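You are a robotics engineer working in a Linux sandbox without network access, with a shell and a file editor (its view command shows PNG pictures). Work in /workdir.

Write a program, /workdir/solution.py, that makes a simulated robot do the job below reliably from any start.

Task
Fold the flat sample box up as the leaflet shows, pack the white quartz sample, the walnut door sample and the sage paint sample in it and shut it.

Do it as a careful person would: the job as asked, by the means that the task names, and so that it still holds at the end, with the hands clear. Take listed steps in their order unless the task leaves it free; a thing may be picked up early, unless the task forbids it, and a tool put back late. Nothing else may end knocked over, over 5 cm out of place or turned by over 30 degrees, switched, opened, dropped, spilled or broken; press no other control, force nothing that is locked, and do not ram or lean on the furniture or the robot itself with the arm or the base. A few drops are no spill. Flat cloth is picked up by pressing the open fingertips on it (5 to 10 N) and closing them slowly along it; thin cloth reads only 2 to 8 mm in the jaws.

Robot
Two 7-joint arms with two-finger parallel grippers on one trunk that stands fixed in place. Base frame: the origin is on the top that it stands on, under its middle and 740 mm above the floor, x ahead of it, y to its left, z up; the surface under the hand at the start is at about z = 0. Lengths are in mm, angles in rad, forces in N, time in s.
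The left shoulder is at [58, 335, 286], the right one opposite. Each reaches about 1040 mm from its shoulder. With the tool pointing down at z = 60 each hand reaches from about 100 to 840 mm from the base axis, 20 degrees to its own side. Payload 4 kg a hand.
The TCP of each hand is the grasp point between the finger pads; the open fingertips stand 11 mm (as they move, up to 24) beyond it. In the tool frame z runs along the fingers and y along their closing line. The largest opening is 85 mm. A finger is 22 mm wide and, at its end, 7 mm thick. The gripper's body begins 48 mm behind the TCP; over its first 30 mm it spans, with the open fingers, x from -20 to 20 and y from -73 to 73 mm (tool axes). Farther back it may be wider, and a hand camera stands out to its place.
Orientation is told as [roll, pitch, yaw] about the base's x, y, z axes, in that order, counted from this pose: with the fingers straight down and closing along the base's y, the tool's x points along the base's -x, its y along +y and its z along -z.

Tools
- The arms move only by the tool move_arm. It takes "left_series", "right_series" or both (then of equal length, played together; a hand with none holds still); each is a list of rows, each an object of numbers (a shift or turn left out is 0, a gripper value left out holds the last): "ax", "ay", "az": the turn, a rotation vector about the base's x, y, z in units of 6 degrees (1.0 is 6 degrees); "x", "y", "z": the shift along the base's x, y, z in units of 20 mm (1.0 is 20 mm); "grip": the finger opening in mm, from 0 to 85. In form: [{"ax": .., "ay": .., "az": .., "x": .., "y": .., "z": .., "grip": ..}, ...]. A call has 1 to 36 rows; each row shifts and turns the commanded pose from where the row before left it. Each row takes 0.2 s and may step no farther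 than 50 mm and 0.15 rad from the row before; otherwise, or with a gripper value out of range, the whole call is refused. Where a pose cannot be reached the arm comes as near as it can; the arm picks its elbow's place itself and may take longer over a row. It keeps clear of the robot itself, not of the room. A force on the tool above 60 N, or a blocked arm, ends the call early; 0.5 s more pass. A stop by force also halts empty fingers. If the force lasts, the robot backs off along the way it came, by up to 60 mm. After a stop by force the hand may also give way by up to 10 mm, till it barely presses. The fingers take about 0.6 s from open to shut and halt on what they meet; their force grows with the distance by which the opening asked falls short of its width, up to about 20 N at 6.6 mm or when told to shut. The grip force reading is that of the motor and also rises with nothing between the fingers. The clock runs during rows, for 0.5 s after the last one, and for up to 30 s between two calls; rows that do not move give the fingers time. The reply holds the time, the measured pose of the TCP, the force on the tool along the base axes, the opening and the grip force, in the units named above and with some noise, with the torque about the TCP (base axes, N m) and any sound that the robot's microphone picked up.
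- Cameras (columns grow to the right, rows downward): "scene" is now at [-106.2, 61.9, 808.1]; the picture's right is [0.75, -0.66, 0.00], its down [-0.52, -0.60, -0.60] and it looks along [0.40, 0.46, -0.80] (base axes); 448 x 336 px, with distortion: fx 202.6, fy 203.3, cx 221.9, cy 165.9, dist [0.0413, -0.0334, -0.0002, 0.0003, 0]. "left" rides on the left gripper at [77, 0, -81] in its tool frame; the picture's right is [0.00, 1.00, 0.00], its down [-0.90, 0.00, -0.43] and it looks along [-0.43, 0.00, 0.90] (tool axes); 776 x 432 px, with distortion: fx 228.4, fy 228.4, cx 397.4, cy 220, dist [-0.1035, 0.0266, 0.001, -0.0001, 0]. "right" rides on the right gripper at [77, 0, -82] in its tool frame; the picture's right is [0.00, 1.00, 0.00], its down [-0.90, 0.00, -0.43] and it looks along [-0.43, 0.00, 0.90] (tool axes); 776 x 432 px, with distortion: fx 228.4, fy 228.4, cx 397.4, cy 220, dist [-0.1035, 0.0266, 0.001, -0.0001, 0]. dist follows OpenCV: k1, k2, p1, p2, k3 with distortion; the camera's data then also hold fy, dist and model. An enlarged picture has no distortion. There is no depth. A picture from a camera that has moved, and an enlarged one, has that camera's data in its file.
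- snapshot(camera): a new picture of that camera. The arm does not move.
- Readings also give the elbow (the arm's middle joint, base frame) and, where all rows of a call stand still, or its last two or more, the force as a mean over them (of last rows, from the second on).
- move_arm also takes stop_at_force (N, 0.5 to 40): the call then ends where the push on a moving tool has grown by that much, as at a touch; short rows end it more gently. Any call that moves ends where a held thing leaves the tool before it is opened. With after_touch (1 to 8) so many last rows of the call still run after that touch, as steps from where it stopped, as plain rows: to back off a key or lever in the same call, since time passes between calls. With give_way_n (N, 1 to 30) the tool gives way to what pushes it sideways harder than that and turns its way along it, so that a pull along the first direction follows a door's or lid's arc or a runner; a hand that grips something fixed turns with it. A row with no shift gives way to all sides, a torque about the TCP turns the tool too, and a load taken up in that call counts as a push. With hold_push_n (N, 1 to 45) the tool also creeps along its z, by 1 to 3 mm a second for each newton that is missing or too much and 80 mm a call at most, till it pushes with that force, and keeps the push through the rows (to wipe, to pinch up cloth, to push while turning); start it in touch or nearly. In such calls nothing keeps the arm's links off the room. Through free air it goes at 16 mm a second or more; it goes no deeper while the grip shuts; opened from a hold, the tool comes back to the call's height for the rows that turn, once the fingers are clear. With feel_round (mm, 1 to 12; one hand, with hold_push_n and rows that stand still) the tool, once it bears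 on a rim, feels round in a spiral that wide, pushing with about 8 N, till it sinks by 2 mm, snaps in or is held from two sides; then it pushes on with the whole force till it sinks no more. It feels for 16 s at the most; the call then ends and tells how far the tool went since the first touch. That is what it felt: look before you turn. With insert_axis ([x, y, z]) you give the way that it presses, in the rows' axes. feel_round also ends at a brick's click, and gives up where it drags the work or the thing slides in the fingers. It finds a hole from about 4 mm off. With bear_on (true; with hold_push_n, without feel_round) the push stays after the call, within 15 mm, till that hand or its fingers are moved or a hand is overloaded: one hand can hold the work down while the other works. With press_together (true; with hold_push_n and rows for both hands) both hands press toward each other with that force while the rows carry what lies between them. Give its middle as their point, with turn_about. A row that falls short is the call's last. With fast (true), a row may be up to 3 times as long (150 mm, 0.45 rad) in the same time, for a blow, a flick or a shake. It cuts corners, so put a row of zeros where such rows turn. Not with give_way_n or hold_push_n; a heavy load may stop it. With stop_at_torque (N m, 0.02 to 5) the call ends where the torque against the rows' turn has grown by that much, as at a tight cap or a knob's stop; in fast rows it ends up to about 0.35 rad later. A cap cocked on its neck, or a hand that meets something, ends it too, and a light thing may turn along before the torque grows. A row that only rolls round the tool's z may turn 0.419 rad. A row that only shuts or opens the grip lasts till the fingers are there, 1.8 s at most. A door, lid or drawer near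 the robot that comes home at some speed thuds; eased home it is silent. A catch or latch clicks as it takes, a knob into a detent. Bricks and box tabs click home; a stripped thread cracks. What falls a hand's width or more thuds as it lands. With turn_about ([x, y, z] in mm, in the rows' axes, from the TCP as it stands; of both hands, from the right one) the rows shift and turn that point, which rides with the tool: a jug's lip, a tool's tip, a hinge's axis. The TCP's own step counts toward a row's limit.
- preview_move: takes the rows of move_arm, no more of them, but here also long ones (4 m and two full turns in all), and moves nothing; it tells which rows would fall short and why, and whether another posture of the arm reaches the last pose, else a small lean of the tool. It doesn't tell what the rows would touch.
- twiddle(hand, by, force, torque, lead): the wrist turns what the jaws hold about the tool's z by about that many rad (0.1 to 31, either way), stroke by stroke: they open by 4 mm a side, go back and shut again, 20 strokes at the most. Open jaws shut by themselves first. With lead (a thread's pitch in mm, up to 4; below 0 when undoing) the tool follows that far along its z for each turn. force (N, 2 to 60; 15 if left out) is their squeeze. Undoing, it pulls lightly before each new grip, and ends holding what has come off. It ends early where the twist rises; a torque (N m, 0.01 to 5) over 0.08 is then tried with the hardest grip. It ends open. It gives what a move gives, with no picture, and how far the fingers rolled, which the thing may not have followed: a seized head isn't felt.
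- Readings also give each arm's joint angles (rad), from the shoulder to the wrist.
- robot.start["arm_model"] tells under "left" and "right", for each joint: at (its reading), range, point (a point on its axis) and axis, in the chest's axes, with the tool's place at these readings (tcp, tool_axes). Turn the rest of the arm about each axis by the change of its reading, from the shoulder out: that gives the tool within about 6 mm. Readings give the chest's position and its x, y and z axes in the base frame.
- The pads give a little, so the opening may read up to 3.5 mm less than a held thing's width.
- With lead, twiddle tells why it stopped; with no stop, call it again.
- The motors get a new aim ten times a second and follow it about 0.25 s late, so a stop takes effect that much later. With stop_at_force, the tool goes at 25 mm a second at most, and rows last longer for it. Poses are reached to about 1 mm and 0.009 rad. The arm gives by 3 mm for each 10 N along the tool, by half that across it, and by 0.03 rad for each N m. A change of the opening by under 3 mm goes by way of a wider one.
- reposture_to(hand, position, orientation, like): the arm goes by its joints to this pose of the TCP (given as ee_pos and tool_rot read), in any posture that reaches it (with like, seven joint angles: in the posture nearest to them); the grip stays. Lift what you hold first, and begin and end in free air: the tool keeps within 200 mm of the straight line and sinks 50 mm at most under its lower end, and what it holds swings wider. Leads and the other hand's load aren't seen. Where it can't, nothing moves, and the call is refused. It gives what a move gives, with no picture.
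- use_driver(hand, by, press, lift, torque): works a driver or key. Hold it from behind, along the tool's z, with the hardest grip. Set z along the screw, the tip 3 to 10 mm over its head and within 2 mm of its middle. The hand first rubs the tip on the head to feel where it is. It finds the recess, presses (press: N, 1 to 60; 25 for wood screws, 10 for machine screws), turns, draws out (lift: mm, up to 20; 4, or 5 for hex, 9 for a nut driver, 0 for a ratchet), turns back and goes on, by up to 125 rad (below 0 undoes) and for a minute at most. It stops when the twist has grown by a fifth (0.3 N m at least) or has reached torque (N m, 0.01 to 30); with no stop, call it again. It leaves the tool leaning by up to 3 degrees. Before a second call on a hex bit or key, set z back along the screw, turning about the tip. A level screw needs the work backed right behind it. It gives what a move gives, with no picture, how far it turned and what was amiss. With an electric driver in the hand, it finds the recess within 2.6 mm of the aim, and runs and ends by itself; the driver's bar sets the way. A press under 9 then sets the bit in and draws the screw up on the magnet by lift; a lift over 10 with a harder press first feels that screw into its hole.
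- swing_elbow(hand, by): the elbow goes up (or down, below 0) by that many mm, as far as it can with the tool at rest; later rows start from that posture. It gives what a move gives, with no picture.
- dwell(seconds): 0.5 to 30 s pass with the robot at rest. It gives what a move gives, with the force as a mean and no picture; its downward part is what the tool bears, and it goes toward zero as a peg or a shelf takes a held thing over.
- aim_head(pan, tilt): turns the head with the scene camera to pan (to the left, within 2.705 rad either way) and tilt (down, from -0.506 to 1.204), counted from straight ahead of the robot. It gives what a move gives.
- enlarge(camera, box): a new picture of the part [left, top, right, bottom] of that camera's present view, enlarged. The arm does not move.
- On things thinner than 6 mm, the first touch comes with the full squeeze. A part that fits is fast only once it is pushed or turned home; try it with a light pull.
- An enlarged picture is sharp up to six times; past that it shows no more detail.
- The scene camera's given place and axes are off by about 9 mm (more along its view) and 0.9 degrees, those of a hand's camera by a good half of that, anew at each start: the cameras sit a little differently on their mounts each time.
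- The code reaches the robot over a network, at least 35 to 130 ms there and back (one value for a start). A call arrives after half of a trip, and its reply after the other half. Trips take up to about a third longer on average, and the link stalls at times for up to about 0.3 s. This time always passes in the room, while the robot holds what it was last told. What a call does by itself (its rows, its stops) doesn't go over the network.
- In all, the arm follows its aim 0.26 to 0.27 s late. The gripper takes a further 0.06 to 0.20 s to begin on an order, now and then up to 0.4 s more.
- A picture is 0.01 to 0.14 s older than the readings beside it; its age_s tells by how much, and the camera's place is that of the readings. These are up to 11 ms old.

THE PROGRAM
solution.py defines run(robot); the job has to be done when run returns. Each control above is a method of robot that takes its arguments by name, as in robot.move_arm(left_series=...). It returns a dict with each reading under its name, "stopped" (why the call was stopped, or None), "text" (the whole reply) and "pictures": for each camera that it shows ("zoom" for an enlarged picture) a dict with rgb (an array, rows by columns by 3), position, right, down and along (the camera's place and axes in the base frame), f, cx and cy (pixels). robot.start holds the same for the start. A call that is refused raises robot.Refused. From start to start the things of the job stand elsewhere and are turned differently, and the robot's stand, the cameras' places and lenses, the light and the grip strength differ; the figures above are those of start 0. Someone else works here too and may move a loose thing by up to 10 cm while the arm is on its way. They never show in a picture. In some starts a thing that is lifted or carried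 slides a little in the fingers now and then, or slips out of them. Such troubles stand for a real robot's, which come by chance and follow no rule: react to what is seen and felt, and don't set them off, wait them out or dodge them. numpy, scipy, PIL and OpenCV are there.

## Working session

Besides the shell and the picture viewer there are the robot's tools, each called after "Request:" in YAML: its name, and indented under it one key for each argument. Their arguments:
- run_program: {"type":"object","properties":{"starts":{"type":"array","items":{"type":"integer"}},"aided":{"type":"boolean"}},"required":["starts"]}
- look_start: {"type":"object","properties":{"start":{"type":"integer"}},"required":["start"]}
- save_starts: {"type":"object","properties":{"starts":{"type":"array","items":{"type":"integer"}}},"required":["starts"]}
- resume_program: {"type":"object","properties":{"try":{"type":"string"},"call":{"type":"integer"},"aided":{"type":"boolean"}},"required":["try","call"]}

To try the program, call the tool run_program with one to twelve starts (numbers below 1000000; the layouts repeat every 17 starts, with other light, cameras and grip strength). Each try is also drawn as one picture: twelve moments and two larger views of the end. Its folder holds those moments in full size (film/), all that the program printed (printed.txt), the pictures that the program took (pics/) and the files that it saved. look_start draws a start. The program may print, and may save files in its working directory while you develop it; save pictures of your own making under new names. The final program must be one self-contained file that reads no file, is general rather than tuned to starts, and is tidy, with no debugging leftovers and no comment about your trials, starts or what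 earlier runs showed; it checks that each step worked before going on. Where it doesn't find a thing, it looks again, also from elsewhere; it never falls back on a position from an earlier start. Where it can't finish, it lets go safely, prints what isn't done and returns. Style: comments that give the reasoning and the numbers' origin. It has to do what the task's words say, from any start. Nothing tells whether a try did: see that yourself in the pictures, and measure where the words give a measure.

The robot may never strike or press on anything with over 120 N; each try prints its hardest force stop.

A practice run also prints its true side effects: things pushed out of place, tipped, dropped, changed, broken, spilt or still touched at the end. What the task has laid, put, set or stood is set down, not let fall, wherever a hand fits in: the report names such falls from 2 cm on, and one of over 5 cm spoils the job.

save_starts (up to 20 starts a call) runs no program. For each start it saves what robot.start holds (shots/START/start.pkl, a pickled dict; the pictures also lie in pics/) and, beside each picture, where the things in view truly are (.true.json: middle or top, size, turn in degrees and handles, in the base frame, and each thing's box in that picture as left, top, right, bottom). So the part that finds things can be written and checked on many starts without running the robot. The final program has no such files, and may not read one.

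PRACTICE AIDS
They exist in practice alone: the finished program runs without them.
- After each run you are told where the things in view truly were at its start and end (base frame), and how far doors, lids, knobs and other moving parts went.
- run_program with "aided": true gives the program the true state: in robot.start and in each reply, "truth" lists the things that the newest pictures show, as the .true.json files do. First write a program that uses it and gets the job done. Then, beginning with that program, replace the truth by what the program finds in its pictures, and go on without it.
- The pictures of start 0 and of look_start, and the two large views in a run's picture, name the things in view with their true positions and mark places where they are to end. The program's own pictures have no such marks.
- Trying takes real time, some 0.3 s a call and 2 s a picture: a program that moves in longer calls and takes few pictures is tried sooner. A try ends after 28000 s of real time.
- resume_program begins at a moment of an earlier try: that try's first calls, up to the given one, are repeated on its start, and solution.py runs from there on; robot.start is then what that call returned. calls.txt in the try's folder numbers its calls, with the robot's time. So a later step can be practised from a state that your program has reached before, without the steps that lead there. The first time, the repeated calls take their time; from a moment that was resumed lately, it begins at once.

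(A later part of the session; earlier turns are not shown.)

View /workdir/tmp/m.png

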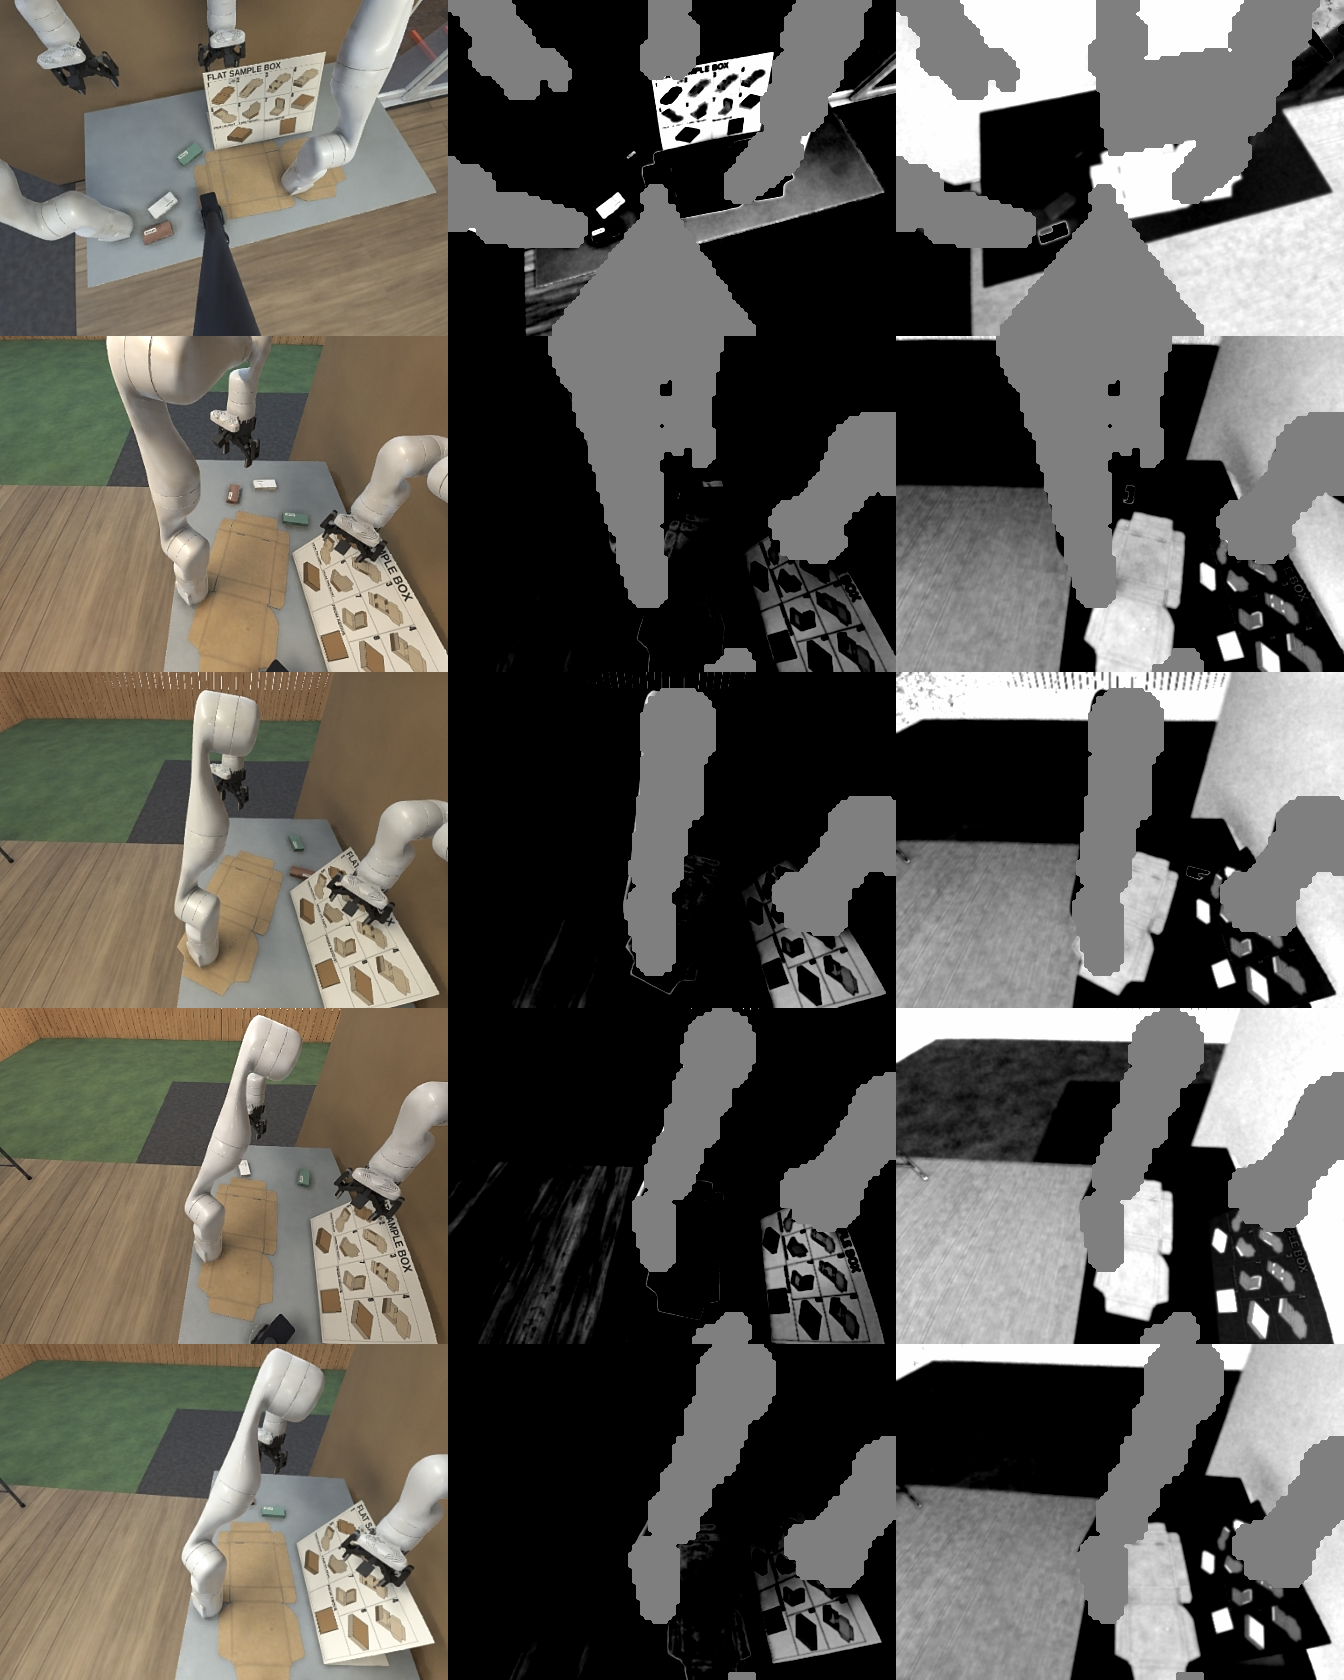

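```bash
cd /workdir && cat dev/src/65_crew.py
```

```text
# --------------------------------------------------------------------------- the two hands at work

class Crew:
    """Brings the hands to their places at the box, and the box and the samples to theirs."""

    def __init__(self, robot):
        self.hands = Hands(robot)
        self.arms = self.hands.arms
        self.seen = Eyes(self.hands)
        self.rng = np.random.default_rng(0)
        self.holder = None  # the hand that holds the box
        self.packed = set()

    # ---- getting into place

    def box_solids(self):
        return raised_solids(self.seen.angles).moved(*placed(self.seen.place))

    def obstacles(self, but=None):
        return self.seen.room.solids + self.seen.sample_solids(but)

    def around(self, hand):
        """Everything that this arm has to pass, the other arm too."""
        other = OTHER[hand]
        return (self.obstacles() + self.box_solids()
                + arm_solids(self.arms[other], self.hands.joints(other), self.hands.grip[other]))

    def in_room(self, poses):
        """Poses of the box's frame in the robot's."""
        turned, shift = placed(self.seen.place)
        return poses[0] @ turned.T + shift, turned @ poses[1], poses[2]

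    def posture_for(self, hand, poses, swivel, around):
        """A posture from which the arm, left to itself, goes through the poses; and its spheres."""
        arm = self.arms[hand]
        starts = arm.postures(poses[0][0], poses[1][0], swivel)
        P, R, opening = densify(*poses, 20.0, 0.1)
        paths, kept = arm.follow(starts, P, R)
        room = posture_room(arm, paths, opening, around, working=True).min(1)
        spare = np.minimum(arm.joint_room(paths).min(1), arm.joint_room(starts))
        good = np.flatnonzero(kept.all(1) & (room > MARGIN / 2) & (spare > JOINT_MARGIN))
        if not len(good):
            return None
        best = min(good, key=lambda i: np.abs(starts[i] - self.hands.joints(hand)).max())
        return starts[best], arm.spheres(paths[best], opening)

    def let_go(self):
        """Takes the holding hand off the box."""
        if self.holder:
            hand, self.holder = self.holder, None
            self.hands.aim[hand] = self.hands.pose(hand)
            at = self.hands.aim[hand][0]
            self.hands.must_move(hand, at + np.outer([6, 55], UP))
            self.note("let go", hand)
            self.hands.must_move(hand, at + HOVER * UP)

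    def rest_postures(self, hand):
        """Postures with the elbow high and the hand hanging, turned to all sides."""
        signs, roll = self.arms[hand].signs, self.hands.joints(hand)[6]
        return np.array([np.r_[np.array([a, lift, 0, bend, 0, wrist]) * signs[:6], np.clip(roll, -2.6, 2.6)]
                         for a in np.radians(range(-165, 166, 15))
                         for lift, bend, wrist in ((0, 1.5, 1.4), (-0.35, 1.75, 1.5), (-0.2, 1.0, 1.85))])

    def make_way(self, hand, swept):
        """Moves an idle arm out of the spheres that the other one is going to sweep."""
        arm, now = self.arms[hand], self.hands.joints(hand)
        rests = np.vstack([now, self.rest_postures(hand)])
        swept = swept.reshape(1, -1, 3)
        gaps = gap_between(arm.spheres(rests, self.hands.grip[hand]), RADII, swept,
                           np.tile(RADII, swept.shape[1] // len(RADII)))[:, 0]
        if gaps[0] > 2 * ARM_GAP:
            return
        room = posture_room(arm, rests, self.hands.grip[hand], self.around(hand))
        cost = np.abs(rests - now).max(1) - np.minimum(gaps, 200) / 200 - np.minimum(room, 60) / 60
        for i in np.argsort(cost):
            if i and gaps[i] > 3 * ARM_GAP and room[i] > 2 * MARGIN:
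                if self.hands.travel(hand, rests[i], self.around(hand), self.rng):
                    return
        raise NoRoute(f"the {hand} arm finds no place to wait in")

    def keep_off(self, hand, points):
        """Moves an idle arm away if the box is going to pass through these points near it."""
        balls = self.arms[hand].spheres(self.hands.joints(hand), self.hands.grip[hand])
        points = points.reshape(1, -1, 3)
        if gap_between(balls[None], RADII, points, np.zeros(points.shape[1]))[0, 0] < 2 * MARGIN:
            self.make_way(hand, np.concatenate([balls[None]] * 2))

    def go_to(self, hand, posture, opening, load=0.0):
        """Travels there; if the other arm is idle and bars the way, it steps aside first."""
        other, arm = OTHER[hand], self.arms[hand]
        for way in (posture, joint_line(self.hands.joints(hand), posture)):
            if self.holder != other:
                self.make_way(other, arm.spheres(way, opening or self.hands.grip[hand]))
            if self.hands.travel(hand, posture, self.around(hand), self.rng, opening, load):
                return
        raise NoRoute(f"the {hand} arm finds no route")

    def look_at_box(self, hand):
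        """The last look before a hand goes down to the box."""
        before = self.seen.place.copy()
        self.seen.look(hand)
        if np.linalg.norm((self.seen.place - before) * [1, 1, 3]) > 22:
            raise Moved("the box has been moved")

    def join(self, ways, rated, least=-np.inf):
        """Brings the free hand to the start of one of its rated ways, while the holding hand
        stays where it is; tells which way, or None."""
        hand, place = OTHER[self.holder], self.seen.place
        holding = self.arms[self.holder].spheres(self.hands.joints(self.holder),
                                                 self.hands.grip[self.holder])[None]
        numbers, swivels, scores, balls = rated
        if not len(numbers):
            return None
        gaps = gap_between(balls.reshape(len(balls), -1, 3), np.tile(RADII, balls.shape[1]),
                           holding, RADII)[:, 0]
        order = np.argsort(-scores - np.minimum(gaps, 40) / 2)
        for i in order[((gaps > ARM_GAP / 2) & (scores > least))[order]][:10]:
            found = self.posture_for(hand, ways.path(numbers[i], place), swivels[i], self.obstacles())
            if (found and gap_between(found[1], RADII, holding, RADII).min() > ARM_GAP / 2
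                    and self.hands.travel(hand, found[0], self.around(hand), self.rng,
                                          ways.opening[numbers[i], 0])):
                return numbers[i]
        return None

    def hold_suits(self, step):
        """Whether the holding hand can stay where it is for this step."""
        if (not self.holder or step.hold is None or self.hands.force(self.holder)[2] < 18
                or step.shove is not None and np.linalg.norm(step.shove) > 10):
            return False
        R, t = placed(self.seen.place)
        P, rot = self.hands.pose(self.holder)
        spots = step.hold.tips[:, -1]
        balls = (self.arms[self.holder].spheres(self.hands.joints(self.holder), 0) - t) @ R
        return (np.linalg.norm(spots - R.T @ (P + TIP * rot[:, 2] - t), axis=1).min() < 20
                and (step.hold.beside.distance(balls) - RADII)[FINGER_SPHERES:].min() > 6)

    def take_places(self, step):
        """Puts one hand on the box and the other at the start of its stroke; returns that hand
        and the choice of its way."""
        room, place = self.obstacles(), self.seen.place
        pairs = step.pairs(self.arms, place, room)
        if self.hold_suits(step) and pairs:
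            hand = OTHER[self.holder]
            best = max(step.rate_work(self.arms, h, place, room, MARGIN)[2].max(initial=-1e3)
                       for h in HANDS)
            way = self.join(step.work, step.rate_work(self.arms, hand, place, room, MARGIN), best - 14)
            if way is not None:
                self.look_at_box(hand)
                return hand, step.work.choices[way]
        self.let_go()
        postures = {}

        def posture(hand, ways, way, swivel):
            key = hand, id(ways), way, swivel
            if key not in postures and len(postures) < 40:
                postures[key] = self.posture_for(hand, ways.path(way, place), swivel, room)
            return postures.get(key)

        for _, hand, way, swivel, hold, hold_swivel in pairs:
            work = posture(hand, step.work, way, swivel)
            if not work:
                continue
            if hold is None:
                self.make_way(OTHER[hand], work[1])
                self.keep_off(OTHER[hand], on_places(step.points, place))
                break
            press = posture(OTHER[hand], step.hold, hold, hold_swivel)
            if press and gap_between(work[1], RADII, press[1], RADII).min() > ARM_GAP / 2:
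                self.go_to(OTHER[hand], press[0], 0)
                self.look_at_box(OTHER[hand])
                self.press(OTHER[hand], step.hold, hold)
                break
        else:
            raise OutOfReach("the arms cannot get at it")
        self.go_to(hand, work[0], step.work.opening[way, 0])
        self.look_at_box(hand)
        return hand, step.work.choices[way]

    def press(self, hand, ways, way):
        P, R, _ = ways.path(way, self.seen.place)
        self.hands.must_move(hand, [P[0], P[1] + 10 * UP], R[0], step=30.0)
        self.hands.must_move(hand, P[1] + UP, step=5.0)
        self.holder = hand
        self.hold_down()

    def hold_down(self, sideways=np.zeros(3)):
        force = self.hands.bear_down(self.holder, HOLD_FORCE, 8, sideways, bear_on=True)
        self.note("bear", self.holder)
        if force < 14:
            raise Trouble("the holding hand does not bear on the box")

    # ---- sliding the box

    def shift_box(self, steps, shunned):
        """Slides the box to where the first of these steps, and more if possible, can be done."""
        self.let_go()
        seen = self.seen
        loose = Solids(sample_solid(seen.samples[name]) for name in BERTHS if name not in self.packed)
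        slides = Slides(seen.room, self.arms, seen.angles, seen.place, loose)
        for index in itertools.islice(slides.best_for(steps, shunned, self.rng), 12):
            path = rest = slides.path(index)
            for _ in range(4):
                grip = len(rest) > 1 and self.plan_grip(rest)
                rest = rest[len(grip[-1]) - 4:] if grip else rest
            self.trace("slide", path[0], path[-1], len(path), len(rest))
            if len(rest) == 1:
                break
        else:
            raise Trouble("there is no place on the table where the arms can get at it")
        self.clear(on_places(slides.points, path), path[-1])
        while len(path) > 1:
            path = path[self.slide(path, slides.points):]

    def plan_grip(self, path):
        """The grip on a standing wall that takes the box farthest along the path, or None."""
        angles, room = self.seen.angles, self.seen.room.solids
        turned, shift = placed(path)
        raised = raised_solids(angles).moved(turned[0], shift[0])
        found = []
        for wall, hand in itertools.product(standing_walls(angles), HANDS):
            ways = jaw_ways(wall, grip_lines(wall, angles), (0, -45, 45),
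                            raised_solids(angles, without=ROLL if wall in ROLL else [wall]))
            arm = self.arms[hand]
            rated = ways.rate(arm, path[0], room, raised, MARGIN)
            numbers, swivels, scores, _ = (a[spread(len(a), 24)] for a in rated)
            if not len(numbers):
                continue
            starts = np.vstack([arm.postures(*(a[0] for a in ways.path(n, path[0])[:2]), swivel)
                                for n, swivel in zip(numbers, swivels)])
            numbers, scores = np.repeat(numbers, 2), np.repeat(scores, 2)
            P = np.einsum("kij,nj->nki", turned, ways.P[numbers, -1]) + shift
            R = turned @ ways.R[numbers, -1][:, None]
            down = P[:, :1] + np.array([54.0, 36.0, 18.0])[:, None] * UP
            q, kept = arm.follow(starts, np.concatenate([down, P], 1),
                                 np.concatenate([R[:, :1]] * 3 + [R], 1))
            free = (posture_room(arm, q, 48.0, room, working=True) > MARGIN) & kept
            passed = np.cumprod(free & (arm.joint_room(q) > JOINT_MARGIN), 1).sum(1) - 4
            for i in np.flatnonzero((passed > 0) & (arm.joint_room(starts) > JOINT_MARGIN)):
                worth = (6 * passed[i] + 40 * (passed[i] == len(path) - 1) + scores[i] / 2
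                         - 4 * np.abs(starts[i] - self.hands.joints(hand)).max())
                found.append((worth, hand, ways, numbers[i], starts[i], q[i, :passed[i] + 4]))
        return max(found, key=lambda grip: grip[0])[1:] if found else None

    def slide(self, path, points):
        """Takes the box along as much of the path as one grip allows; tells how many places."""
        grip = self.plan_grip(path)
        if not grip:
            raise Trouble("no hand can take the box by a wall")
        hand, ways, way, posture, q = grip
        path = path[:len(q) - 3]
        self.make_way(OTHER[hand], self.arms[hand].spheres(q[::2], 48.0))
        self.keep_off(OTHER[hand], on_places(points, path[::3]))
        self.go_to(hand, posture, ways.opening[way, 0])
        self.look_at_box(hand)
        P, R, opening = ways.path(way, self.seen.place)
        self.hands.must_move(hand, P[:2], R[:2], opening[:2], step=20.0)
        self.hands.must_move(hand, P[2], R[2], 0)
        self.hands.wait(hand, 3)
        self.note("gripped", hand)
        if self.hands.width(hand) < 0.8:
            raise Trouble("the jaws missed the wall")
        turned, shift = placed(path)
        P, R = turned @ ways.P[way, -1] + shift, turned @ ways.R[way, -1]
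        self.hands.must_move(hand, P, R, 0)
        self.note("slid", hand)
        self.seen.place = path[-1]
        self.hands.set_grip(hand, 40)
        self.hands.must_move(hand, P[-1] + (HOVER - 20) * UP, step=25.0)
        self.seen.look(hand)
        return len(path) - 1

    # ---- carrying samples

    def clear(self, points, place):
        """Carries aside the samples that lie near these points, which the box is going to pass."""
        points = points.reshape(-1, 3)
        for name in BERTHS:
            body = Solids([sample_solid(self.seen.samples[name])])
            if name not in self.packed and body.distance(points * [1, 1, 0]).min() < 22:
                self.put_aside(name, points, place)

    def put_aside(self, name, points, place):
        """Puts a sample down on a free spot, well away from the box's coming place."""
        room, here = self.seen.room, self.seen.samples[name]
        spots = np.stack(np.meshgrid(*[np.arange(-900.0, 901, 25)] * 2, [0.0]), -1).reshape(-1, 3)
        spots = spots[(room.on_table(spots) > 70) & (room.solids.distance(spots + 10 * UP) > 90)
                      & (self.seen.sample_solids(name).distance(spots) > 85)]
        points = np.vstack([points, on_places(box_points(self.seen.angles), self.seen.place)])
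        apart = spatial.cKDTree(points[:, :2]).query(spots[:, :2])[0]
        worth = (np.minimum(apart, 160) - np.linalg.norm(spots[:, :2] - here[:2], axis=1) / 8
                 + np.minimum(np.linalg.norm(spots[:, :2] - place[:2], axis=1), 520) / 2)
        goals = []
        for hand in self.takers(name):
            span = np.linalg.norm((spots - self.arms[hand].shoulder)[:, :2], axis=1)
            left = np.flatnonzero((apart > 80) & (span > 290) & (span < 680))
            while len(left):
                best = left[np.argmax(worth[left])]
                goals.append((worth[best], hand, spots[best, :2]))
                left = left[np.linalg.norm(spots[left] - spots[best], axis=1) > 70]
        goals = sorted(goals, key=lambda goal: -goal[0])[:14]
        for low, (_, hand, spot), turned in itertools.product((True, False), goals, (0, 90)):
            if self.carry(name, hand, np.array([*spot, here[2] + turned]), 0.0, 70.0, low):
                return
        raise Trouble(f"there is no place to put the {name} aside")

    def grasps(self, name, hand, spot, floor, opening):
        """The ways for a hand to hold a sample on this spot: {(lean, flip): (score, swivel)}."""
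        box = self.box_solids()
        ways = grasp_ways(spot, floor, opening, self.seen.sample_solids(name) + box)
        numbers, swivels, scores, _ = ways.rate(self.arms[hand], np.zeros(3), self.seen.room.solids,
                                                box, MARGIN)
        return {ways.choices[n]: (score, swivel)
                for n, swivel, score in reversed(list(zip(numbers, swivels, scores)))}

    def takers(self, name):
        """The hands that can take a sample up, the better one first."""
        found = {hand: self.grasps(name, hand, self.seen.samples[name], 0.0, 72.0) for hand in HANDS}
        return sorted((hand for hand in HANDS if found[hand]),
                      key=lambda hand: max(found[hand].values()), reverse=True)

    def carry_line(self, name, goal, floor, via):
        """Places and heights of a sample on its way: low, but over whatever lies between."""
        start = self.seen.samples[name]
        corners = np.array([start[:2], via, goal[:2]])
        gone = np.r_[0, np.cumsum(np.linalg.norm(np.diff(corners, axis=0), axis=1) + 1)]
        t = np.linspace(0, 1, int(np.hypot(gone[-1], 2 * (goal - start)[2]) / 15) + 3)
        line = np.column_stack([*(np.interp(t, gone / gone[-1], c) for c in corners.T),
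                                start[2] + t * (goal - start)[2]])
        body = on_places(np.array(list(itertools.product((-52, -26, 0, 26, 52), (-36, 0, 36), [0]))), line)
        around = self.obstacles(name) + self.box_solids()
        levels = np.array([16.0, 34.0, 67.0])
        free = np.array([np.minimum(around.distance(body + z * UP),
                                    around.distance(body + (z + 25) * UP)).min(1) > 11 for z in levels])
        if not free[-1].all() or self.seen.room.on_table(line).min() < 30:
            return None
        heights = ndimage.maximum_filter1d(levels[free.argmax(0)], 5, mode="nearest")
        return np.vstack([line[0], line, line[-1]]), np.r_[0, heights, floor]

    def plan_carry(self, name, hand, goal, floor, release, low):
        """A grasp that suits both ends, the goal's turn for it, the postures and the way between.

        A low way goes through one point on the table. Else the arm travels, as it does empty.
        """
        arm, room, box = self.arms[hand], self.seen.room.solids, self.box_solids()
        start = self.seen.samples[name]
        least = start[2] + wrap(goal[2] - start[2], 180)
        takes, options = self.grasps(name, hand, start, 0.0, 72.0), []
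        for yaw in (least, least - 180 * np.sign(least - start[2] + 1e-6)):
            end = np.array([*goal[:2], yaw])
            puts = self.grasps(name, hand, end, floor, release)
            options += [(takes[grasp][0] + puts[grasp][0] - abs(yaw - start[2]) / 20, grasp, end,
                         takes[grasp][1], puts[grasp][1]) for grasp in takes if grasp in puts]
        options = sorted(options, key=lambda option: -option[0])[:8]
        if not low:
            for _, grasp, end, *swivels in options:
                found = [self.posture_for(hand, (*grasp_poses([spot] * 2, [HIGH, z], *grasp), [56.0] * 2),
                                          swivel, room)
                         for spot, z, swivel in zip((start, end), (0, floor), swivels)]
                if all(found):
                    return grasp, end, found[0][0], np.vstack([f[1] for f in found]), found[1][0]
            return None
        ring = np.vstack([(turn(UP, np.arange(0, 360, 30.0)) @ EX)[:, :2] * r for r in (170, 260)])
        vias = np.vstack([(start + goal)[:2] / 2, goal[:2] + ring, start[:2] + ring])
        vias = vias[np.argsort(np.linalg.norm(vias - start[:2], axis=1)
                               + np.linalg.norm(vias - goal[:2], axis=1))]
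        routes, tries = {}, 0
        for i, (_, grasp, end, swivel, _) in itertools.product(range(len(vias)), options):
            if (i, end[2]) not in routes:
                routes[i, end[2]] = self.carry_line(name, end, floor, vias[i])
            if routes[i, end[2]] and tries < 12:
                line, heights = routes[i, end[2]]
                P, R = grasp_poses([start, *line, end], [HOVER, *heights, HOVER], *grasp)
                balls = hand_spheres(P, R, 56.0)
                if (arm.elbow(P, R, swivel)[2].min() > MARGIN
                        and (box.distance(balls) - HAND_RADII)[:, FINGER_SPHERES:].min() > -3
                        and (room.distance(balls) - HAND_RADII).min() > MARGIN):
                    found, tries = self.posture_for(hand, (P, R, 56.0), swivel, room), tries + 1
                    if found:
                        return grasp, end, *found, vias[i]
        return None

    def carry(self, name, hand, goal, floor, release, low):
        """Takes a sample to `goal` on a floor of that height; False if this hand cannot."""
        plan = self.plan_carry(name, hand, goal, floor, release, low)
        if not plan:
            return False
        grasp, end, posture, swept, between = plan
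        hands, start = self.hands, self.seen.samples[name].copy()
        self.let_go()
        self.make_way(OTHER[hand], swept[::2])
        self.go_to(hand, posture, 72.0)
        self.seen.look(hand)
        spot = self.seen.samples[name]
        spot[2] = start[2] + wrap(spot[2] - start[2], 180)
        route = low and self.carry_line(name, end, floor, between)
        if np.linalg.norm(spot - start) > 25 or low and not route:
            raise Moved(f"the {name} has been moved")
        hands.must_move(hand, *grasp_poses([spot] * 2, [45, 0], *grasp), 72, step=18.0)
        hands.set_grip(hand, 0)
        self.note("grasped", hand)
        if abs(hands.width(hand) - 2 * SAMPLE_HALF[1] + 1.5) > 4:
            raise Trouble(f"the jaws did not shut on the {name}")
        if low:
            hands.must_move(hand, *grasp_poses(route[0][1:-1], route[1][1:-1], *grasp), step=18.0)
        else:
            hands.must_move(hand, *grasp_poses([spot], [HIGH], *grasp), step=25.0)
            self.seen.samples[name] = end
            try:
                self.go_to(hand, between, None, load=60.0)
            except NoRoute:
                end, floor = spot, 0.0
        P, R = grasp_poses([end] * 3, [floor + 12, floor - 4, floor + HOVER], *grasp)
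        hands.must_move(hand, P[0], R[0], step=18.0)
        hands.move(hand, P[1], step=4.0, stop_at_force=4.0)
        self.note("down", hand)
        hands.set_grip(hand, release)
        self.seen.samples[name] = end
        hands.must_move(hand, P[2], step=25.0)
        self.seen.look(hand)
        return end is not spot
```

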